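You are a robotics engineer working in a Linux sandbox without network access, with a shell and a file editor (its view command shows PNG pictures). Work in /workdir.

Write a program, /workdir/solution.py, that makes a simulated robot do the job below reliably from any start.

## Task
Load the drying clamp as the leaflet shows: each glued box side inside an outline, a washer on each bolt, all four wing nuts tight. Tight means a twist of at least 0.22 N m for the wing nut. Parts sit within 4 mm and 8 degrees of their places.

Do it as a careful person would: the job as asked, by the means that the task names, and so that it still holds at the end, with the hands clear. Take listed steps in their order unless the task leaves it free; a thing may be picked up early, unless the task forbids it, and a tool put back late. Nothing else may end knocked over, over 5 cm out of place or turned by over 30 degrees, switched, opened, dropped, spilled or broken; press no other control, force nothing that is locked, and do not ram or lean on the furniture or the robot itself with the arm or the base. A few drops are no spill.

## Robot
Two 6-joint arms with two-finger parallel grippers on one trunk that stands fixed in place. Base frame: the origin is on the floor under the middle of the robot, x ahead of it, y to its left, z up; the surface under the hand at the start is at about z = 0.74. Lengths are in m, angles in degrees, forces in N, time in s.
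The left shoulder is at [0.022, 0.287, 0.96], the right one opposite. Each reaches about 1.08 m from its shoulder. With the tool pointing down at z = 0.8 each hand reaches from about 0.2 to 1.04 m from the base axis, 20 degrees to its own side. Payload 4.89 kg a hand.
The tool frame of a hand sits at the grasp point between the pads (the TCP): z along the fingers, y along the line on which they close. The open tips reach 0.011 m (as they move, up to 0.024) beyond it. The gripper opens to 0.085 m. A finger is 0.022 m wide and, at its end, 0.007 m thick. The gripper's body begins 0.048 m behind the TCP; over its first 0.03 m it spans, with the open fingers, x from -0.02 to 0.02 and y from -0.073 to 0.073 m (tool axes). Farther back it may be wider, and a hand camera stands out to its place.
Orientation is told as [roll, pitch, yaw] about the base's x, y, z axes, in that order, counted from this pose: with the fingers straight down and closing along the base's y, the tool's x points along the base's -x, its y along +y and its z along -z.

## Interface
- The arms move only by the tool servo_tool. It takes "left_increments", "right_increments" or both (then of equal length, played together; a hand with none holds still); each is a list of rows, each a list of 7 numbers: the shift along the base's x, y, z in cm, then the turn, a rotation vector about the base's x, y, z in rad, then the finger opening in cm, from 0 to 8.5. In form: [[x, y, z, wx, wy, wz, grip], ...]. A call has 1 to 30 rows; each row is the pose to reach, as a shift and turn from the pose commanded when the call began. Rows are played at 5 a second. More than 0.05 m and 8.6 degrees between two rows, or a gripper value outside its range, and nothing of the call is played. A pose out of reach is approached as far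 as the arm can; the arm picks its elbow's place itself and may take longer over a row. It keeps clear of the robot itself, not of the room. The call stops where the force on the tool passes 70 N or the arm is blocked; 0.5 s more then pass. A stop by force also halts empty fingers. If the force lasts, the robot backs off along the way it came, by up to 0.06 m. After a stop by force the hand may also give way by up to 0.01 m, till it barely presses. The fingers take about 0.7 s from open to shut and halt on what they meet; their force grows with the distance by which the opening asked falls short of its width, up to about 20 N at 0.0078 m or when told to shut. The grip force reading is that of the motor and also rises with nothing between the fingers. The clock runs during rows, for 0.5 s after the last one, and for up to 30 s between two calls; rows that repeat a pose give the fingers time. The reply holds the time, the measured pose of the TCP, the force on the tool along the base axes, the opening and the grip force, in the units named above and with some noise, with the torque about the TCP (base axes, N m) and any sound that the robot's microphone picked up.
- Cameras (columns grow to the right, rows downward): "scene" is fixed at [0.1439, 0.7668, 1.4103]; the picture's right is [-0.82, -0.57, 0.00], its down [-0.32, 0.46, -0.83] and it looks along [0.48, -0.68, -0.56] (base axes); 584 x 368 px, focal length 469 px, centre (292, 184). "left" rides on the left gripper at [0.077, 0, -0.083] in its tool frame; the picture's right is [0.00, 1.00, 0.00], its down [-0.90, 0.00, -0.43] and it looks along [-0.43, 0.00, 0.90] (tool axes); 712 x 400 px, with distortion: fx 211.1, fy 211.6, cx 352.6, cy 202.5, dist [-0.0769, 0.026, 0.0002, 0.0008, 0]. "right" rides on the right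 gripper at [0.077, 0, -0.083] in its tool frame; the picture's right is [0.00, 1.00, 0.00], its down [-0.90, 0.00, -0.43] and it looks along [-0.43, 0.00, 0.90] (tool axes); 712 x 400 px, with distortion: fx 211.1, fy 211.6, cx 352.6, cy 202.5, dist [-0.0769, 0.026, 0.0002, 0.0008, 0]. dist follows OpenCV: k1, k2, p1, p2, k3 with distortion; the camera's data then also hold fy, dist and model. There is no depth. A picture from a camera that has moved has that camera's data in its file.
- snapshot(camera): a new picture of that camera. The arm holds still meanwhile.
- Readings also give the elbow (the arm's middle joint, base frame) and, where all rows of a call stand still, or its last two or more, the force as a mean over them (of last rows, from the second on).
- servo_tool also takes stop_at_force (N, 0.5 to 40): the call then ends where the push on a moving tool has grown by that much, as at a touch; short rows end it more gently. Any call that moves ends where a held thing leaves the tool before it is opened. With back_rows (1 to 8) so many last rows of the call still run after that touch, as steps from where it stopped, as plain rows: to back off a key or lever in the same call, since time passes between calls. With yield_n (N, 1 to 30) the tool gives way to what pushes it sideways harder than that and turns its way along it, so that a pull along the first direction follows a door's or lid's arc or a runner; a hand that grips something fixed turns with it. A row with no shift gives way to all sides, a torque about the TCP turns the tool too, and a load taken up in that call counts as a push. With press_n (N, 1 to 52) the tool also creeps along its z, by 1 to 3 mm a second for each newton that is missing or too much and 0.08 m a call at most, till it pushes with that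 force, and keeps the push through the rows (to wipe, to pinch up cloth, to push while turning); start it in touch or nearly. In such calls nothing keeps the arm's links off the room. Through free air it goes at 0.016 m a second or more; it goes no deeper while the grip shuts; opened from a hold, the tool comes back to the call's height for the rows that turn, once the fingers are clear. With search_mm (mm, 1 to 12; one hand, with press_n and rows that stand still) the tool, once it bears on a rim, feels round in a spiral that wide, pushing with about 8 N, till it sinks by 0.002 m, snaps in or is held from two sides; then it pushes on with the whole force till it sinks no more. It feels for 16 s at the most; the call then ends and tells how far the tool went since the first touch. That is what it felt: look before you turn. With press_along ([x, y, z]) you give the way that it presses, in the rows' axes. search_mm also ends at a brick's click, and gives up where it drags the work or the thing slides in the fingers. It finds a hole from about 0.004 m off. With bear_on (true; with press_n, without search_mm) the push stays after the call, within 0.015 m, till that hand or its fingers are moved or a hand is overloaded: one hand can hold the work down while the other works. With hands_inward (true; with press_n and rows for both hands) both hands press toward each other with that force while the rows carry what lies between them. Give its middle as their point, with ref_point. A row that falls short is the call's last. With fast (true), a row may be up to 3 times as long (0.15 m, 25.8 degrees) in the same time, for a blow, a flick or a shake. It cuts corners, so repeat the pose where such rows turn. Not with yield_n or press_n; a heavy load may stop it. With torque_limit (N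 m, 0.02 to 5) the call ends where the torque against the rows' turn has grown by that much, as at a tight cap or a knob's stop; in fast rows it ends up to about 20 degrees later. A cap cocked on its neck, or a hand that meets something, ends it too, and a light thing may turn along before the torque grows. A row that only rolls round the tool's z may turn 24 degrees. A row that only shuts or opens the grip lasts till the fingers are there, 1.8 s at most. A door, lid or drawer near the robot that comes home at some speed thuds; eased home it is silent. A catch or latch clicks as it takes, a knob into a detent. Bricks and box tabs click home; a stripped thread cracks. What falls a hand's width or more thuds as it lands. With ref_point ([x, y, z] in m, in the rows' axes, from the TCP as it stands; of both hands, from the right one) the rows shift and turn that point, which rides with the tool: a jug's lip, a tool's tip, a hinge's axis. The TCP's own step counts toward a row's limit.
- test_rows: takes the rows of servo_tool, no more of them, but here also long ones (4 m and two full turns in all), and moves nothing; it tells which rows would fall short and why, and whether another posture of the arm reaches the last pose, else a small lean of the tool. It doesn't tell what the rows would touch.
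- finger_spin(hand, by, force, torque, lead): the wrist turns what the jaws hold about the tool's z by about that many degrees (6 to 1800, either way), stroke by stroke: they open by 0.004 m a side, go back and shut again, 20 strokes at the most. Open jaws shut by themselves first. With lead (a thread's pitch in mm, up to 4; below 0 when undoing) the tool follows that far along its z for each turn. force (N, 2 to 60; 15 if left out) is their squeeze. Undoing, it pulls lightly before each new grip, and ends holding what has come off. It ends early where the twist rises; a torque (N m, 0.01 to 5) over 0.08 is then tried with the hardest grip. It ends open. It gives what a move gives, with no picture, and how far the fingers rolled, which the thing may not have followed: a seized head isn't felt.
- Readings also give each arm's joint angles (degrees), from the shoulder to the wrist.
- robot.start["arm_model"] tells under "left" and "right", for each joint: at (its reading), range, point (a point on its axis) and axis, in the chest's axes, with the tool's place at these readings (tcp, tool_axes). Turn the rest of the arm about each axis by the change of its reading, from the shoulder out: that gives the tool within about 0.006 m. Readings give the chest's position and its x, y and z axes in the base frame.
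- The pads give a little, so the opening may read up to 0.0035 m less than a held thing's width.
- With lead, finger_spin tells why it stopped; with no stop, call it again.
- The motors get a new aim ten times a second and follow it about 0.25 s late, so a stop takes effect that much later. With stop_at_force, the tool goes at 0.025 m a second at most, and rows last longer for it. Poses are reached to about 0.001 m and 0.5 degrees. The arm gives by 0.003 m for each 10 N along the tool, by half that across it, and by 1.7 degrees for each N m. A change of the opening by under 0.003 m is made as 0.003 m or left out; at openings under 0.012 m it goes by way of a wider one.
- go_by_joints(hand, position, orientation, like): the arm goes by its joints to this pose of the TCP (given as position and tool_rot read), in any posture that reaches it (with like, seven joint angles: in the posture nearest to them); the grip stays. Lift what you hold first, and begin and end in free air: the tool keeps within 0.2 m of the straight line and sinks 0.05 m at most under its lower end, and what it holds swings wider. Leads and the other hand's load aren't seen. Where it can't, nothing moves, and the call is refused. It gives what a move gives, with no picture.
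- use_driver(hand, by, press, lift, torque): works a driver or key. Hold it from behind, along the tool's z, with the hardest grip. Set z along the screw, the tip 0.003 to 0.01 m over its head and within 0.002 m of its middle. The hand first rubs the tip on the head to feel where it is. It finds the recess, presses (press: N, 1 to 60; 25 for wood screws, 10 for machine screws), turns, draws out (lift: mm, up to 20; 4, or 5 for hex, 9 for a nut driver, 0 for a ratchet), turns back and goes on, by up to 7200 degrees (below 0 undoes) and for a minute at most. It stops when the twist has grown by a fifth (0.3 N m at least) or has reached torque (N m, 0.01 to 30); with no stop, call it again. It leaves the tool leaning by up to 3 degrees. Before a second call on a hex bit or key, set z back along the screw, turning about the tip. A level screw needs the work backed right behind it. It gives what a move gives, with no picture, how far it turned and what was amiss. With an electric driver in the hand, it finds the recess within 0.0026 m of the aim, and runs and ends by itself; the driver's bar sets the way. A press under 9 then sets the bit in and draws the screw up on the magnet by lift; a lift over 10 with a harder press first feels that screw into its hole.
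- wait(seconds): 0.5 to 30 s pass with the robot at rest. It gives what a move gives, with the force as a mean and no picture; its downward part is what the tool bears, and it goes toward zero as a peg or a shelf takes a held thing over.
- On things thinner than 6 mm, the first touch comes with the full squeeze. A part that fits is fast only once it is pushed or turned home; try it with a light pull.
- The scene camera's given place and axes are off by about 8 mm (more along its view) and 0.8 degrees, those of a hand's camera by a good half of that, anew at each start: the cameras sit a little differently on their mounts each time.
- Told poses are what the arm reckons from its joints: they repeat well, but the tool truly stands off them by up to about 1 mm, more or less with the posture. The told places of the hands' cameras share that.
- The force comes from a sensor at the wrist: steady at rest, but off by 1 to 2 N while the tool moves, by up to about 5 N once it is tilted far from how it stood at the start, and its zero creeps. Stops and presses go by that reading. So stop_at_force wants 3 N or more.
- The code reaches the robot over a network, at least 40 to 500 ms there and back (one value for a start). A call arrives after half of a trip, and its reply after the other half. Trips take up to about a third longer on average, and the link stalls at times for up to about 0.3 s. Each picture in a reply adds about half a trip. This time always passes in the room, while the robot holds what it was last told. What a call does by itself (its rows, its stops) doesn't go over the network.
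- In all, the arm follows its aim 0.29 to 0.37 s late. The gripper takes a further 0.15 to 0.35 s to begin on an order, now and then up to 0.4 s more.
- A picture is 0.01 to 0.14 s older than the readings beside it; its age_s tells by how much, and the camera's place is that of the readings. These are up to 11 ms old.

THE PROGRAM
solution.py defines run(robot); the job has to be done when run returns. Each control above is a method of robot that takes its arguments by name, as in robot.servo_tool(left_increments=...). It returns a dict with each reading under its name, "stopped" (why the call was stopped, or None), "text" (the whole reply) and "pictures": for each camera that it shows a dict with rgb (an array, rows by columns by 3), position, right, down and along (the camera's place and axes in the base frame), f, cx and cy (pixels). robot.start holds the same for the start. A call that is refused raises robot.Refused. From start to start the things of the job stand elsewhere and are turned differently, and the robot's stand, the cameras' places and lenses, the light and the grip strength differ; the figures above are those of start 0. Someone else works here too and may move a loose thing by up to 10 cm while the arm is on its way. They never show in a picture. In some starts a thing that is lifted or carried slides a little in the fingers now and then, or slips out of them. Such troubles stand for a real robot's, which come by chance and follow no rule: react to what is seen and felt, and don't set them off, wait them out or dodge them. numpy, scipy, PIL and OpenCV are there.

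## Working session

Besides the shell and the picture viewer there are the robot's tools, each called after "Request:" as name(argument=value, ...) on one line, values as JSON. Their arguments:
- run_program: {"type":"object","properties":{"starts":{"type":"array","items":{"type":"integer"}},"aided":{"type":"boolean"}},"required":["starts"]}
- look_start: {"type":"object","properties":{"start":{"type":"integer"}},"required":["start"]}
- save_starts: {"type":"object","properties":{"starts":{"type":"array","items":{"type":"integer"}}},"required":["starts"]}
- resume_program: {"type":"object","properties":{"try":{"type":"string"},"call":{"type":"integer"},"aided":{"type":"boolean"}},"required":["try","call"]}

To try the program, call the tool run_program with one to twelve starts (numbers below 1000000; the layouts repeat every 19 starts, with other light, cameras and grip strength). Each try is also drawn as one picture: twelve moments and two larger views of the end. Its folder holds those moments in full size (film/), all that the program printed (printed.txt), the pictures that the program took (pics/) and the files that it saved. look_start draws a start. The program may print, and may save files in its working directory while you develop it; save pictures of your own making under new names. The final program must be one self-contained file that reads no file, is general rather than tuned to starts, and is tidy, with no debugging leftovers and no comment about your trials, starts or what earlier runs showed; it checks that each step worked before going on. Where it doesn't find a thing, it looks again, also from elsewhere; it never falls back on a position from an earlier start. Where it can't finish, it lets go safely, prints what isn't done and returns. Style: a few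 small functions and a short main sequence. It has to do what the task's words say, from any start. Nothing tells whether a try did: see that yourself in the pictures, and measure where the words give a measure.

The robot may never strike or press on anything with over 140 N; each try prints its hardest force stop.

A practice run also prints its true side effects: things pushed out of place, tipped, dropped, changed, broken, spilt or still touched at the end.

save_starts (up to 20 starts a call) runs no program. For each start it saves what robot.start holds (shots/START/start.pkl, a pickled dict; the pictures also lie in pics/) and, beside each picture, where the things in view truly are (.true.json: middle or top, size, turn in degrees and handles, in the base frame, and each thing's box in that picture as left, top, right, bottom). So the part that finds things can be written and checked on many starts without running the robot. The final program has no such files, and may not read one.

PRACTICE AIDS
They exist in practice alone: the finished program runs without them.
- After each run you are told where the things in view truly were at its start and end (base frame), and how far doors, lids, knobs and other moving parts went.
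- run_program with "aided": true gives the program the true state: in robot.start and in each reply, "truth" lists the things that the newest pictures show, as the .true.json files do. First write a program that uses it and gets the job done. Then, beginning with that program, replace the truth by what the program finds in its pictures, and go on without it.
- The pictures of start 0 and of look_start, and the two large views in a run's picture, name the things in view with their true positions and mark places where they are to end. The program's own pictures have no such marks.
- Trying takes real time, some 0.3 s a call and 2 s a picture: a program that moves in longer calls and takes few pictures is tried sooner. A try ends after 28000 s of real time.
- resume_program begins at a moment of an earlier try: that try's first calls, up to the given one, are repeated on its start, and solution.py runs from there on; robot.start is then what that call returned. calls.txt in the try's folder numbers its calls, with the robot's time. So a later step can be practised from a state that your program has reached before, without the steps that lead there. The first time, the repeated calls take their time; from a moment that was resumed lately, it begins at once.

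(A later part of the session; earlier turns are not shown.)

```bash
cd /workdir; ls dev runs; wc -l dev/p*.py
```

```text
dev:
ba0.py
build.sh
core.py
e1.py
e2.py
e3.py
exp_base.py
mont.py
off.py
p1_head.py
p2_arm.py
p3_shapes.py
p4_view.py
p5_calib.py
p6_find.py
p7_scene.py
p8_handle.py
p9_main.py
rec.py
t1.py
t10.py
t11.py
t12.py
t13.py
t14.py
t15.py
t16.py
t2.py
t3.py
t4.py
t5.py
t6.py
t7.py
t8.py
t9.py
vis0.py

runs:
002_start1
003_start0
004_start0
005_start0
006_start0
007_start0
008_start0
009_start18
009_start19
010_start20
010_start21
010_start22
010_start23
010_start24
010_start25
010_start26
010_start27
010_start28
011_start29
011_start30
011_start31
011_start32
011_start33
011_start34
011_start35
011_start36
012_start19
   86 dev/p1_head.py
  141 dev/p2_arm.py
  133 dev/p3_shapes.py
  132 dev/p4_view.py
   19 dev/p5_calib.py
  155 dev/p6_find.py
  137 dev/p7_scene.py
  178 dev/p8_handle.py
   40 dev/p9_main.py
 1021 total
```

```bash
cd /workdir/dev; cat p1_head.py p2_arm.py p3_shapes.py
```

```text
"""Load the drying clamp: three layers of box sides and cauls, battens, washers and wing nuts.

Lengths are in metres and angles in radians; a pose is a 4 x 4 matrix in the robot's base frame.
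"""
from copy import copy
from dataclasses import dataclass
from functools import lru_cache
from itertools import product

import cv2
import numpy as np
from scipy.ndimage import gaussian_filter1d, map_coordinates, maximum_filter1d
from scipy.optimize import least_squares
from scipy.spatial.transform import Rotation

DEG = np.pi / 180
TABLE = 0.740
TRANSIT = TABLE + 0.155  # a height of the TCP at which fingers and load pass over the bolts
DOWN = np.diag([-1.0, 1.0, -1.0, 1.0])  # the tool pointing straight down
CAMERA_IN_TOOL = np.array([0.077, 0.0, -0.083])


class Failed(Exception):
    """The job can't go on; the message tells why."""


class Mishap(Failed):
    """A step went wrong in a way that a new look and a new try may mend."""


# ---------------------------------------------------------------- poses

def shift(x=0.0, y=0.0, z=0.0):
    pose = np.eye(4)
    pose[:3, 3] = x, y, z
    return pose


def turn(x=0.0, y=0.0, z=0.0):
    pose = np.eye(4)
    pose[:3, :3] = Rotation.from_rotvec([x, y, z]).as_matrix()
    return pose


def nudge(six):
    return shift(*six[:3]) @ turn(*six[3:])


def level(x, y, z, yaw=0.0):
    return shift(x, y, z) @ turn(z=yaw)


def carry(pose, points):
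    return np.asarray(points) @ pose[:3, :3].T + pose[:3, 3]


def heading(pose):
    return np.arctan2(pose[1, 0], pose[0, 0])


def slant(pose):
    """The angle by which a frame's z is off the vertical."""
    return np.arccos(min(1.0, abs(pose[2, 2])))


def rotation_between(a, b):
    return Rotation.from_matrix(b[:3, :3] @ a[:3, :3].T).as_rotvec()


def distance(a, b):
    return np.linalg.norm(a[:2, 3] - b[:2, 3])


def wrap(angle, period=2 * np.pi):
    return (angle + period / 2) % period - period / 2


def unit(vectors):
    return vectors / (np.linalg.norm(vectors, axis=-1, keepdims=True) + 1e-12)


def tip_reach(opening):
    """How far the finger tips stand beyond the TCP at this opening."""
    return np.sqrt(0.05715 ** 2 - (opening / 2 - 0.005) ** 2) - 0.0318


# ---------------------------------------------------------------- moving an arm

class Arm:
    """One arm with its gripper and hand camera."""

    def __init__(self, robot, side):
        self.robot, self.side = robot, side
        self.outward = 1 if side == "left" else -1
        self.mount = np.eye(4)  # the camera's true pose in its told frame
        self.clamp = None  # the clamp base's pose as this arm reckons it
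        self.held = None  # the part in the fingers, posed in the tool's frame
        self.read(robot.start)
        self.aim = self.pose.copy()
        self.opening = min(self.width, 0.085)

    def read(self, reply):
        angles = reply[self.side + "_tool_rot"]
        self.pose = shift(*reply[self.side + "_position"])
        self.pose[:3, :3] = Rotation.from_euler("xyz", angles, degrees=True).as_matrix() @ DOWN[:3, :3]
        self.width = reply[self.side + "_width"]
        self.force = np.array(reply[self.side + "_ft_force"])
        self.torque = np.array(reply[self.side + "_ft_torque"])
        return reply

    def posture(self, pose):
        """The arm's stretch, its pan angle and its last joint's angle with the tool at this pose."""
        wrist = pose[:3, 3] - 0.242 * pose[:3, 2] - [0.06, 0.42 * self.outward, 0.96]
        pan = np.arctan2(wrist[1], wrist[0]) + self.outward * np.arcsin(min(1, 0.133 / np.hypot(*wrist[:2])))
        ahead, across = np.array([np.cos(pan), np.sin(pan), 0]), np.array([-np.sin(pan), np.cos(pan), 0])
        link = unit(np.cross(pose[:3, 2], across))
        wrist = wrist - 0.1 * link
        roll = np.arctan2(-link @ pose[:3, 1], -link @ pose[:3, 0])
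        return np.hypot(wrist @ ahead, wrist[2]), pan, roll

    def reaches(self, pose, stretch=0.810):
        length, _, roll = self.posture(pose)
        return length < stretch and abs(roll) < 172 * DEG

    def lean_and_yaw(self, pose):
        """An orientation as a lean and a yaw, the yaw counted as the wrist's range has it."""
        axis = np.cross([0, 0, -1], pose[:3, 2])
        lean = unit(axis) * np.arctan2(np.linalg.norm(axis), -pose[2, 2])
        _, pan, roll = self.posture(pose)
        yaw = heading(turn(*-lean) @ pose @ DOWN)
        return np.r_[lean[:2], pan + roll + wrap(yaw - pan - roll)]

    def play(self, poses, **options):
        """Sends poses as rows; returns why the call was stopped, or None."""
        rows = [[*(100 * (p[:3, 3] - self.aim[:3, 3])), *rotation_between(self.aim, p), 100 * self.opening]
                for p in poses]
        reply = self.read(self.robot.servo_tool(**{self.side + "_increments": np.array(rows).tolist()}, **options))
        self.aim = poses[-1].copy()
        astray = (np.linalg.norm(self.pose[:3, 3] - self.aim[:3, 3]) > 0.0015
                  or np.linalg.norm(rotation_between(self.pose, self.aim)) > 0.5 * DEG)
        if astray or reply["stopped"]:
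            self.aim = self.pose.copy()
        return reply["stopped"]

    def go(self, goal, step=0.04, hold=0, **options):
        """Moves in a straight line; returns why it was stopped, or None."""
        start = np.r_[self.aim[:3, 3], self.lean_and_yaw(self.aim)]
        way = np.r_[goal[:3, 3], self.lean_and_yaw(goal)] - start
        swing = np.linalg.norm(way[3:5]) + abs(way[5])
        count = int(max(np.linalg.norm(way[:3]) / step, swing / (8 * DEG))) + 1
        path = [start + way * k / count for k in range(1, count + 1)]
        path = [shift(*s[:3]) @ turn(s[3], s[4]) @ turn(z=s[5]) @ DOWN for s in path] + [goal] * hold
        for first in range(0, len(path), 21):
            stopped = self.play(path[first:first + 21], **options)
            if stopped:
                return stopped
        return None

    def move(self, goal, step=0.04, hold=0):
        """Moves through free air."""
        stopped = self.go(goal, step, hold)
        if stopped:
            raise Mishap(f"the {self.side} arm was stopped: {stopped}")

    def raised(self, pose):
        """The pose at the transit height or over it, drawn in toward the shoulder as far as the reach asks."""
        pose, pan = shift(z=max(0, TRANSIT - pose[2, 3])) @ pose, self.posture(pose)[1]
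        while self.posture(pose)[0] > 0.81 and pose[0, 3] > 0.5:
            pose = shift(-0.002 * np.cos(pan), -0.002 * np.sin(pan)) @ pose
        return pose

    def rise(self):
        if self.aim[2, 3] < TRANSIT - 0.003:
            self.move(shift(z=min(0.03, TRANSIT - self.aim[2, 3])) @ self.aim, 0.012)
            self.move(self.raised(self.aim))

    def travel(self, goal):
        """Goes up, and across to above the goal."""
        self.rise()
        self.move(self.raised(goal), hold=1)

    def park(self):
        self.travel(level(0.4, 0.42 * self.outward, 1.0) @ DOWN)

    def settle(self, goal, tolerance=0.0003):
        """Goes to a pose and takes up the joints' slack by the readings."""
        self.move(goal, 0.015, hold=1)
        for _ in range(4):
            if distance(self.pose, goal) < tolerance and np.linalg.norm(rotation_between(self.pose, goal)) < 0.25 * DEG:
                break
            self.aim = self.pose.copy()
            self.play([goal] * 2)

    def grip(self, opening):
        self.opening = opening
        self.play([self.aim] * 4)

    def feel(self, goal, force=3.0, step=0.004):
        """Moves slowly until the goal or a touch; returns whether it touched."""
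        stopped = self.go(goal, step, stop_at_force=force)
        if self.held and self.width < self.held.kind.width - 0.006:
            raise Mishap(f"the {self.held.kind.name} slipped out of the fingers")
        return stopped is not None

    def look(self):
        picture = self.robot.snapshot(camera=self.side)["pictures"][self.side]
        return View(picture, self.mount, self.pose, self.width, self.held)

    def within_reach(self, pose, pivot):
        """The pose, swung back toward the shoulder about a point as far as the arm's reach asks."""
        pan = self.posture(pose)[1]
        for angle in np.arange(0, 50, 2) * DEG:
            swung = shift(*pivot) @ turn(angle * np.sin(pan), -angle * np.cos(pan)) @ shift(*-pivot) @ pose
            swung[2, 3] = max(swung[2, 3], pose[2, 3])
            if self.posture(swung)[0] < 0.8:
                break
        roll = self.posture(swung)[2]
        return swung @ turn(z=roll - np.clip(roll, -168 * DEG, 168 * DEG))

    def look_at(self, point, yaw, height):
        """A picture with the point clear of the fingers, the TCP at this height above the floor."""
        ahead = CAMERA_IN_TOOL[0] - 0.16 * (height - CAMERA_IN_TOOL[2] - point[2])
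        self.rise()
        self.move(self.within_reach(level(*point[:2], height, yaw) @ shift(ahead) @ DOWN, np.array(point)), hold=2)
        return self.look()


# ---------------------------------------------------------------- shapes

STEP, DARK_LINE, BRIGHT_LINE = 0, 1, -1


def rectangle(half_x, half_y, x=0.0, y=0.0):
    return np.array([[1, 1], [-1, 1], [-1, -1], [1, -1]]) * [half_x, half_y] + [x, y]


def circle(radius, x=0.0, y=0.0):
    angles = np.arange(16) * np.pi / 8
    return 1.01 * radius * np.c_[np.cos(angles), np.sin(angles)] + [x, y]


def edge_samples(start, end, face_a, face_b, spacing, look=STEP, rounded=False):
    """Rows of: a point on the edge, its direction, the two faces' normals, its look, its roundness."""
    count = max(1, round(np.linalg.norm(end - start) / spacing))
    return [[*(start + (end - start) * (k + 0.5) / count), *unit(end - start), *face_a, *face_b, look, rounded]
            for k in range(count)]


class Prism:
    """A convex, anticlockwise outline drawn out from z = low to z = high, with lines or holes in its top face."""

    def __init__(self, outline, low, high, pose=np.eye(4), marks=()):
        outline = np.asarray(outline)
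        sides = np.roll(outline, -1, 0) - outline
        normals = np.vstack([unit(np.c_[sides[:, 1], -sides[:, 0], 0 * sides[:, 0]]), [0, 0, 1], [0, 0, -1]])
        self.bottom, self.top = (carry(pose, np.c_[outline, np.full(len(outline), z)]) for z in (low, high))
        self.marks = [(carry(pose, np.c_[mark, np.full(len(mark), high)]), look) for mark, look in marks]
        self.normals = normals @ pose[:3, :3].T
        self.offsets = (self.normals * np.vstack([self.top, self.top[0], self.bottom[0]])).sum(1)

    def moved(self, pose):
        prism = copy(self)
        prism.bottom, prism.top = carry(pose, self.bottom), carry(pose, self.top)
        prism.marks = [(carry(pose, corners), look) for corners, look in self.marks]
        prism.normals = self.normals @ pose[:3, :3].T
        prism.offsets = self.offsets + prism.normals @ pose[:3, 3]
        return prism

    def edges(self, spacing):
        rows, (*walls, up, down) = [], self.normals
        for k, wall in enumerate(walls):
            after = (k + 1) % len(walls)
            rows += edge_samples(self.top[k], self.top[after], wall, up, spacing)
            rows += edge_samples(self.bottom[k], self.bottom[after], wall, down, spacing)
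            rows += edge_samples(self.bottom[k], self.top[k], wall, walls[k - 1], spacing,
                                 rounded=wall @ walls[k - 1] > 0.9)
        for corners, look in self.marks:
            for start, end in zip(corners, np.roll(corners, -1, 0)):
                rows += edge_samples(start, end, up, up, spacing, look)
        return rows

    def gap(self, points):
        """About how far points lie outside; below zero inside."""
        return (points @ self.normals.T - self.offsets).max(-1)

    def hides(self, eye, points, margin):
        """Which of the points the prism, grown by the margin, hides from the eye."""
        rate = (points - eye) @ self.normals.T + 1e-12
        crossing = (self.offsets + margin - self.normals @ eye) / rate
        enter = np.where(rate < 0, crossing, 0).max(1)
        return enter < np.minimum(np.where(rate > 0, crossing, 1).min(1), 1)


class Shape:
    """A rigid thing made of prisms, with samples along its edges."""

    def __init__(self, prisms, spacing):
        self.prisms = prisms
        self.samples = np.array([row for prism in prisms for row in prism.edges(spacing)])
        self.points = self.samples[:, :3]

    def gap(self, points):
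        return np.min([prism.gap(points) for prism in self.prisms], 0)

    def hides(self, eye, points, margin):
        return np.any([prism.hides(eye, points, margin) for prism in self.prisms], 0)

    def seen_from(self, eye):
        """The edge samples that an eye sees, both in the shape's own frame."""
        rays = unit(eye - self.points)
        a, b = ((rays * self.samples[:, k:k + 3]).sum(1) > 0 for k in (6, 9))
        samples = self.samples[np.where(self.samples[:, 13] > 0, a ^ b, a | b)]
        return samples[~self.hides(eye, samples[:, :3], -0.0003)]


@lru_cache(None)
def gripper_shape(millimetres):
    """The gripper with its camera at an opening, in the tool's frame."""
    half, tip = millimetres / 2000, tip_reach(millimetres / 1000)
    sideways = turn(*np.full(3, 2 * np.pi / 3 / np.sqrt(3)))  # outlines in y and z, drawn out along x
    outlines = [
        ([(half, tip - 0.04), (half + 0.0075, tip - 0.04), (half + 0.0075, tip), (half, tip)], 0.011),
        ([(half + 0.004, tip - 0.05), (half + 0.017, tip - 0.05), (half + 0.013, tip - 0.022),
          (half + 0.004, tip - 0.015)], 0.011),
        ([(0.006, -0.085), (0.055 + half / 2.5, -0.085), (0.056 + half / 2.5, -0.055), (half + 0.030, tip - 0.046),
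          (half + 0.002, tip - 0.037)], 0.020)]
    prisms = [Prism(outline, -width, width, turn(z=angle) @ sideways)
              for outline, width in outlines for angle in (0, np.pi)]
    prisms += [Prism(circle(0.04), -0.30, -0.062), Prism(rectangle(0.03, 0.016, 0.07), -0.13, -0.072)]
    return Shape(prisms, 0.01)


BASE_HEIGHT, BOLT_LENGTH = 0.012, 0.085
SIDE_HEIGHT, CAUL_HEIGHT, BATTEN_HEIGHT, WASHER_HEIGHT = 0.012, 0.005, 0.018, 0.002
BOLTS = rectangle(0.048, 0.051)
OUTLINES = [rectangle(0.026, 0.037, x) for x in (0.048, -0.048)]
WING = np.array([(6.7, 1.7), (16.2, 7.2), (19.4, 14.1), (18.0, 20.7), (12.0, 20.8), (5.4, 9.2)]) / 1000
LAID_DOWN = shift(0, 0.0141, 0.0075) @ turn(z=-np.pi / 2) @ turn(y=np.pi / 2)  # a nut's frame in a lying nut's


def nut_shape(pose):
    wings = [Prism(WING, -0.0015, 0.0015, pose @ turn(z=angle) @ turn(x=np.pi / 2)) for angle in (np.pi / 2, -np.pi / 2)]
    return Shape([Prism(circle(0.0077), 0, 0.010, pose, [(circle(0.004), STEP)])] + wings, 0.002)


# The base's frame lies in its top face. Every other frame lies in the underside, x the way that the fingers close.
BASE_SHAPE = Shape([Prism(rectangle(0.0897, 0.0697), -BASE_HEIGHT, 0, marks=[(line, BRIGHT_LINE) for line in OUTLINES])]
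                   + [Prism(circle(0.0039, *bolt), 0, BOLT_LENGTH) for bolt in BOLTS], 0.007)
BOARD_SHAPE = Shape([Prism(rectangle(0.160, 0.140), 0, 0.006)], 0.015)
SIDE_SHAPE = Shape([Prism(rectangle(0.024, 0.035), 0, SIDE_HEIGHT)], 0.004)
CAUL_SHAPE = Shape([Prism(rectangle(0.078, 0.064), 0, CAUL_HEIGHT, marks=[(line, DARK_LINE) for line in OUTLINES]
                          + [(circle(0.0047, *bolt), STEP) for bolt in BOLTS]),
                    Prism(rectangle(0.006, 0.030), CAUL_HEIGHT, 0.016)], 0.006)
BATTEN_SHAPE = Shape([Prism(rectangle(0.013, 0.066), 0, BATTEN_HEIGHT,
                            marks=[(circle(0.0047, 0, y), STEP) for y in (0.051, -0.051)])], 0.005)
WASHER_SHAPE = Shape([Prism(circle(0.012), 0, WASHER_HEIGHT, marks=[(circle(0.0042), STEP)])], 0.002)
RAIL_SHAPE = Shape([Prism(rectangle(0.004, 0.022), -0.008, 0)], 0.002)
NUT_SHAPE, LYING_NUT_SHAPE = nut_shape(np.eye(4)), nut_shape(LAID_DOWN)
```

```bash
cd /workdir/dev; cat p4_view.py p5_calib.py p6_find.py
```

```text
# ---------------------------------------------------------------- fitting shapes to pictures

class View:
    """A hand camera's picture, with the hand's pose and opening when it was taken."""

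    def __init__(self, picture, mount, tool, opening, held):
        axes = np.column_stack([picture["right"], picture["down"], picture["along"]])
        self.told = shift(*picture["position"])
        self.told[:3, :3] = Rotation.from_matrix(axes).as_matrix()
        self.camera, self.tool = self.told @ mount, tool
        self.load = [(held.kind.shape, tool @ held.pose)] if held else []
        self.gripper = gripper_shape(round(1000 * min(opening, 0.085)))
        self.focal = np.array([picture["f"], picture.get("fy", picture["f"])])
        self.centre = np.array([picture["cx"], picture["cy"]])
        self.lens = picture.get("dist", np.zeros(5))
        self.rgb = np.asarray(picture["rgb"], np.float32)
        self.tones = self.rgb @ np.float32([[1 / 3, 1.5, 0.6], [1 / 3, -1.5, 0.6], [1 / 3, 0, -1.2]])

    def project(self, points, camera=None):
        local = carry(np.linalg.inv(self.camera if camera is None else camera), points)
        x, y = np.moveaxis(local[..., :2] / np.maximum(local[..., 2:], 1e-3), -1, 0)
        k1, k2, p1, p2, k3 = self.lens
        square = x * x + y * y
        radial = 1 + square * (k1 + square * (k2 + square * k3))
        return np.stack([x * radial + 2 * p1 * x * y + p2 * (square + 2 * x * x),
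                         y * radial + 2 * p2 * x * y + p1 * (square + 2 * y * y)], -1) * self.focal + self.centre

    def shows(self, points):
        """Which points are in the picture, not behind the fingers or what they hold."""
        pixels = self.project(points)
        inside = np.all((pixels > 4) & (pixels < np.array(self.rgb.shape[1::-1]) - 5), -1)
        inside &= unit(points - self.camera[:3, 3]) @ self.camera[:3, 2] > 0.45
        to_tool = np.linalg.inv(self.tool)
        eye, local = carry(to_tool, self.camera[:3, 3]), carry(to_tool, points[inside])
        inside[inside] = ~np.any([prism.hides(eye, local, 0.0008) for prism in self.gripper.prisms[:-1]], 0)
        for shape, pose in self.load:
            to_shape = np.linalg.inv(pose)
            inside &= ~shape.hides(carry(to_shape, self.camera[:3, 3]), carry(to_shape, points), 0.001)
        return inside

    def colour(self, points):
        """The median colour at those of the points that show, or None."""
        pixels = self.project(points[self.shows(points)]).round().astype(int)
        return np.median(self.rgb[pixels[:, 1], pixels[:, 0]], 0) if len(pixels) else None


class Probe:
    """How strongly a picture shows each edge of a shape, at offsets across the edge's expected place."""

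    def __init__(self, view, shape, pose, reach):
        samples = shape.seen_from(carry(np.linalg.inv(pose), view.camera[:3, 3]))
        self.expected = len(samples)
        samples = samples[view.shows(carry(pose, samples[:, :3]))]
        self.view, self.points, look = view, samples[:, :3], samples[:, 12:13]
        self.pixels = view.project(carry(pose, self.points))
        along = unit(view.project(carry(pose, self.points + 1e-4 * samples[:, 3:6])) - self.pixels)
        self.across = along[:, ::-1] * [1, -1]
        self.slopes = np.stack([self.offsets(pose @ nudge(step)) / 1e-4 for step in 1e-4 * np.eye(6)], 1)

        self.reach, steps = reach, np.arange(-reach - 3, reach + 3.1, 0.5)
        grid = (self.pixels[:, None, None] + steps[:, None, None] * self.across[:, None, None]
                + np.array([-1.2, 0, 1.2])[:, None] * along[:, None, None])
        profile = np.stack([map_coordinates(view.tones[..., k], [grid[..., 1], grid[..., 0]], order=1, mode="nearest")
                            for k in range(3)], -1).mean(2)
        step = np.linalg.norm(gaussian_filter1d(profile, 1.5, axis=1, order=1), axis=2) * 2
        line = np.maximum(look * gaussian_filter1d(profile[..., 0], 2.0, axis=1, order=2), 0) * 8
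        self.contrast = np.where(look == STEP, step, line)[:, 6:-6]
        floor = 3 + 0.04 * gaussian_filter1d(profile[..., 0], 4, axis=1)[:, 6:-6]
        self.strength = self.contrast ** 2 / (self.contrast ** 2 + floor ** 2)
        self.strength *= (self.contrast / (maximum_filter1d(self.contrast, 7, axis=1) + 1e-6)) ** 2

    def offsets(self, pose, camera=None):
        return ((self.view.project(carry(pose, self.points), camera) - self.pixels) * self.across).sum(1)

    def peaks(self):
        """Each edge's offset in pixels, and how far it can be trusted."""
        rows, last = np.arange(len(self.points)), self.contrast.shape[1] - 1
        best = (self.contrast * np.exp(-np.linspace(-0.8, 0.8, last + 1) ** 2)).argmax(1).clip(1, last - 1)
        before, at, after = (self.contrast[rows, best + k] for k in (-1, 0, 1))
        fraction = 0.5 * (before - after) / np.minimum(before - 2 * at + after, -1e-6)
        return (best + fraction.clip(-1.5, 1.5)) / 2 - self.reach, self.strength[rows, best] * (abs(fraction) < 1.5)


@dataclass
class Fit:
    pose: np.ndarray
    support: float  # the share of the edges in view that the pictures bear out
    in_view: float  # the share of the shape's edges that are in view
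    probes: list


def departure(guess, pose):
    local = np.linalg.inv(guess) @ pose
    return np.r_[local[:3, 3], Rotation.from_matrix(local[:3, :3]).as_rotvec()]


def search_pose(probes, pose, spread):
    """The pose near this one under which the probed edges are strongest, by ever closer random tries."""
    random = np.random.default_rng(0)
    slopes = np.vstack([probe.slopes for probe in probes])
    strength, reach = np.vstack([probe.strength for probe in probes]), probes[0].reach
    rows, tries = np.arange(len(slopes)), random.normal(size=(1500, 6)) * spread
    for blur in (3.0, 2.2, 1.5, 1.0, 0.7):
        columns = (2 * (tries @ slopes.T + reach)).round().astype(int).clip(0, 4 * reach)
        score = gaussian_filter1d(strength, blur, axis=1)[rows, columns].mean(1)
        best = tries[np.argsort(0.003 * ((tries / spread) ** 2).sum(1) - score)[:40]]
        pairs = random.integers(40, size=(3, 600))
        tries = np.vstack([best, best[pairs[0] // 2] + 0.6 * (best[pairs[1]] - best[pairs[2]])])
    return pose @ nudge(best[0])


def fit_shape(shape, guess, views, spread):
    """Fits a shape's pose to pictures; spread tells how far off the guess may be, in the shape's axes."""
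    pose, spread = guess, np.asarray(spread)
    for reach in (14, 2, 2, 2):
        probes = [Probe(view, shape, pose, reach) for view in views]
        if sum(len(probe.points) for probe in probes) < 12:
            return Fit(guess, 0.0, 0.0, [])
        if reach > 2:
            pose = search_pose(probes, pose, spread)
            continue
        offsets, trust = np.hstack([probe.peaks() for probe in probes])
        slopes, change = np.vstack([probe.slopes for probe in probes]), np.zeros(6)
        for _ in range(5):
            weights = 2 * trust / (1 + ((offsets - slopes @ change) / 0.5) ** 2)
            change = np.linalg.solve(slopes.T * weights @ slopes + np.diag(spread ** -2.0),
                                     slopes.T @ (weights * offsets) - departure(guess, pose) / spread ** 2)
        pose = pose @ nudge(change)
    support = np.mean(trust * np.exp(-(offsets - slopes @ change) ** 2 / 1.5))
    return Fit(pose, support, len(offsets) / sum(probe.expected for probe in probes), probes)


def fit_mount(views, guesses, top):
    """The camera's true place on its mount and the base's pose, from pictures of the base and its felt top."""
    base = level(*np.median([guess[:2, 3] for guess in guesses], 0), top, heading(guesses[0]))
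    guesses = [guess @ turn(z=np.pi * (guess[:3, 0] @ base[:3, 0] < 0)) for guess in guesses]
    probes = [Probe(view, BASE_SHAPE, guess, 2) for view, guess in zip(views, guesses)]
    peaks = [probe.peaks() for probe in probes]

    def misfit(x):
        pose, mount = base @ nudge(x[6:]), nudge(x[:6])
        return np.hstack([(probe.offsets(pose, probe.view.told @ mount) - offsets) * np.sqrt(trust)
                          for probe, (offsets, trust) in zip(probes, peaks)])

    x = np.zeros(12)
    for scale in (10, 1, 0.5, 0.3, 0.3, 0.3):
        weights = 1 / np.sqrt(1 + (misfit(x) / scale) ** 2)
        x = least_squares(lambda x: np.r_[weights * misfit(x), x[8] / 1e-5, x[9:11] / 0.001], x, x_scale=1e-3).x
    return nudge(x[:6]), base @ nudge(x[6:])


# ---------------------------------------------------------------- finding parts

class Plan:
    """Pictures laid out on level planes, as maps of how strong the edges of each of eight directions are."""

    def __init__(self, views, corner, far_corner, cell, taken):
        self.views, self.cell, self.layers = views, cell, {}
        self.border = int(0.22 / cell)
        self.grid = np.stack(np.meshgrid(*(np.arange(a, b, cell) for a, b in zip(corner, far_corner)), [TABLE + 0.015],
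                                         indexing="ij"), -1)[:, :, 0]
        self.free = np.all([np.ones(self.grid.shape[:2])] + [~part.covers(self.grid, 0.004) for part in taken], 0)
        self.weights = []
        for view in views:
            rays = view.camera[:3, 3] - self.grid[::4, ::4]
            shown = view.shows(self.grid[::4, ::4].reshape(-1, 3)).reshape(rays.shape[:2])
            weight = cv2.erode(np.uint8(shown), np.ones((3, 3))) * (rays[..., 2] / (rays ** 2).sum(-1)) ** 2
            self.weights.append(cv2.resize(np.float32(weight), self.grid.shape[1::-1]))

    def layer(self, z):
        z = round(z / 0.003)
        if z not in self.layers:
            total = 0
            for view, weight in zip(self.views, self.weights):
                pixels = np.float32(view.project(np.dstack([self.grid[..., :2], np.full(weight.shape, 0.003 * z)])))
                total = total + weight * edge_maps(cv2.remap(view.tones, pixels, None, cv2.INTER_LINEAR))
            self.layers[z] = np.pad(total * self.free / (sum(self.weights) + 1), [(0, 0)] + 2 * [(self.border, self.border)])
        return self.layers[z]

    def match(self, shape, rest, yaws, count):
        """The places where the shape's upper edges fit best, resting so and turned by one of the yaws."""
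        samples = shape.seen_from(carry(np.linalg.inv(rest), rest[:3, 3] + [0, 0, 0.5]))
        rows, columns = self.grid.shape[:2]
        scores = np.zeros((len(yaws), rows, columns), np.float32)
        for score, yaw in zip(scores, yaws):
            pose = turn(z=yaw) @ rest
            points, ways = carry(pose, samples[:, :3]), samples[:, 3:6] @ pose[:3, :3].T
            directions = (np.arctan2(ways[:, 1], ways[:, 0]) / np.pi * 8).round().astype(int) % 8
            for direction in set(directions):
                total, group = np.zeros_like(score), points[directions == direction]
                for (i, j), z in zip((group[:, :2] / self.cell).round().astype(int) + self.border, group[:, 2]):
                    total += self.layer(z)[direction, i:i + rows, j:j + columns]
                score += np.sqrt(np.maximum(total, 0) * len(group))
        best = scores.max(0) / len(samples)
        likely = (best > 0.2) & self.free
        if np.ptp(shape.points, axis=0).max() < 0.05:  # unlike a straight rim, a small part has edges of all directions
            edges = self.layer(points[:, 2].mean())[:, self.border:-self.border, self.border:-self.border]
            best *= np.min([cv2.GaussianBlur(np.maximum(map_, 0), None, 0.008 / self.cell) for map_ in edges], 0) ** 0.3
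        i, j = np.nonzero((best == cv2.dilate(best, np.ones((11, 11)))) & likely)
        peaks = sorted(zip(best[i, j], i, j), reverse=True)[:count]
        return [(score, level(*self.grid[i, j, :2], 0, yaws[scores[:, i, j].argmax()]) @ rest) for score, i, j in peaks]


def edge_maps(tones):
    """For eight directions, how clearly a sharp edge runs that way at or beside each pixel."""
    fine, coarse = (cv2.GaussianBlur(tones, None, blur) for blur in (0.7, 2.5))
    dx, dy, wide_dx, wide_dy = (cv2.Sobel(image, -1, *order) / 8 for image in (fine, coarse) for order in ((0, 1), (1, 0)))
    sharp = np.maximum(1 - np.sqrt((wide_dx ** 2 + wide_dy ** 2).sum(2) / ((dx ** 2 + dy ** 2).sum(2) + 1e-3)), 0) ** 2
    xx, xy, yy = (cv2.GaussianBlur((a * b).sum(2) * sharp, None, 0.7) for a, b in ((dx, dx), (dx, dy), (dy, dy)))
    floor = xx + yy + (1.0 + 0.012 * coarse[..., 0]) ** 2
    maps = []
    for angle in np.arange(8) * np.pi / 4:
        agreement = np.maximum((yy - xx) * np.float32(np.cos(angle)) - xy * np.float32(2 * np.sin(angle)), 0) / floor
        maps.append(agreement ** 2)
    maps = np.array(maps)
    return maps - 0.5 * np.roll(maps, 4, 0)


@dataclass(eq=False)
class Kind:
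    """A kind of thing: how it is told in pictures, and how it is held."""
    name: str
    shape: Shape
    support: float  # the least support with which a fit counts as found
    yaws: int  # how many yaws in a half turn the search tries
    cell: float  # the grain of the search
    width: float = 0.0  # between the pads
    tips: float = 0.0  # the finger tips' height above the underside
    shifts: tuple = (0,)  # millimetres by which the grip may lie off the middle
    pitches: tuple = (0, 6, -6, 12, -12, 18, -18, 25, -25)
    brown: bool = False

    def rests(self, floor):
        """The poses in which it may rest on a surface."""
        if self is WASHER:
            return [shift(z=floor + 0.008), shift(z=floor)]
        if self is LYING_NUT:
            return [turn(z=yaw) @ rest for yaw in (0, np.pi)
                    for rest in (shift(z=floor), shift(z=floor - 0.003) @ turn(x=27 * DEG))]
        return [shift(z=floor + (BASE_HEIGHT if self.name == BASE.name else 0))]

    def spread(self):
        """How far a searched pose may be off."""
        return np.array([0.002, 0.002, 0.002, *{NUT: [0.08] * 3, LYING_NUT: [0.12] * 3, WASHER: [0.03, 0.03, 1e-4],
                                                BOARD: [0.002, 0.002, 0.02]}.get(self, [0.06, 0.06, 0.04])])


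BASE = Kind("clamp base", BASE_SHAPE, 0.38, 60, 0.002)
BOARD = Kind("board", BOARD_SHAPE, 0.42, 90, 0.003)
CAUL = Kind("caul", CAUL_SHAPE, 0.5, 60, 0.002, 0.012, 0.008, (0, 10, -10))
SIDE = Kind("box side", SIDE_SHAPE, 0.55, 24, 0.0016, 0.048, 0.003, (0, 10, -10, 20, -20), brown=True)
BATTEN = Kind("batten", BATTEN_SHAPE, 0.58, 60, 0.0016, 0.026, 0.005, (0, 12, -12, 24, -24), brown=True)
WASHER = Kind("washer", WASHER_SHAPE, 0.52, 1, 0.0012, 0.024, -0.003)
NUT = Kind("wing nut", NUT_SHAPE, 0.42, 12, 0.0012, 0.015, 0.003, pitches=(0,))
LYING_NUT = Kind("wing nut", LYING_NUT_SHAPE, 0.42, 12, 0.0012, 0.0388, 0.003, (0, 3, -3, 6, -6), (0, 5, -5, 10))


@dataclass(eq=False)
class Part:
    kind: Kind
    pose: np.ndarray

    def middle(self):
        return carry(self.pose, self.kind.shape.points.mean(0))

    def covers(self, points, margin=0.0):
        """Whether points lie over or under the part."""
        local = (points - self.middle())[..., :2] @ self.pose[:2, :2]
        return np.all(abs(local) < np.ptp(self.kind.shape.points[:, :2], axis=0) / 2 + margin, -1)


def looks_right(part, views):
    """Card and wood have to be brown: a printed outline has their shape, but not their colour."""
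    if not part.kind.brown:
        return True
    top = part.kind.shape.prisms[0].top
    colours = [view.colour(carry(part.pose, 0.4 * top + 0.6 * top.mean(0))) for view in views]
    colours = [colour[0] / (colour[2] + 1) for colour in colours if colour is not None]
    return bool(colours) and np.median(colours) > 1.5


def guesses(plan, kind, floors):
    """The likeliest poses of a kind of part, up to three at each spot."""
    yaws = np.arange(kind.yaws) * np.pi / kind.yaws
    matches = [match for floor in floors for rest in kind.rests(floor) for match in plan.match(kind.shape, rest, yaws, 20)]
    parts = []
    for _, pose in sorted(matches, key=lambda match: -match[0]):
        guess = Part(kind, pose)
        near = sum(np.linalg.norm(guess.middle() - part.middle()) < 0.015 for part in parts)
        if near < 3 and looks_right(guess, plan.views):
            parts.append(guess)
    return parts[:30]


def detect(kinds, views, low, high, floors, taken=()):
    """The parts of these kinds that the pictures show between two corners, the clearest first."""
    plan, fits, found = Plan(views, low, high, kinds[0].cell, taken), [], []
    for kind in kinds:
        for guess in guesses(plan, kind, floors):
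            fit = fit_shape(kind.shape, guess.pose, views, kind.spread())
            if fit.support > kind.support and fit.in_view > 0.6 / len(views):
                fits.append((fit.support, Part(kind, fit.pose)))
    for _, part in sorted(fits, key=lambda entry: -entry[0]):
        if not any(other.covers(part.middle(), 0.008) for other in found):
            found.append(part)
    return found
```

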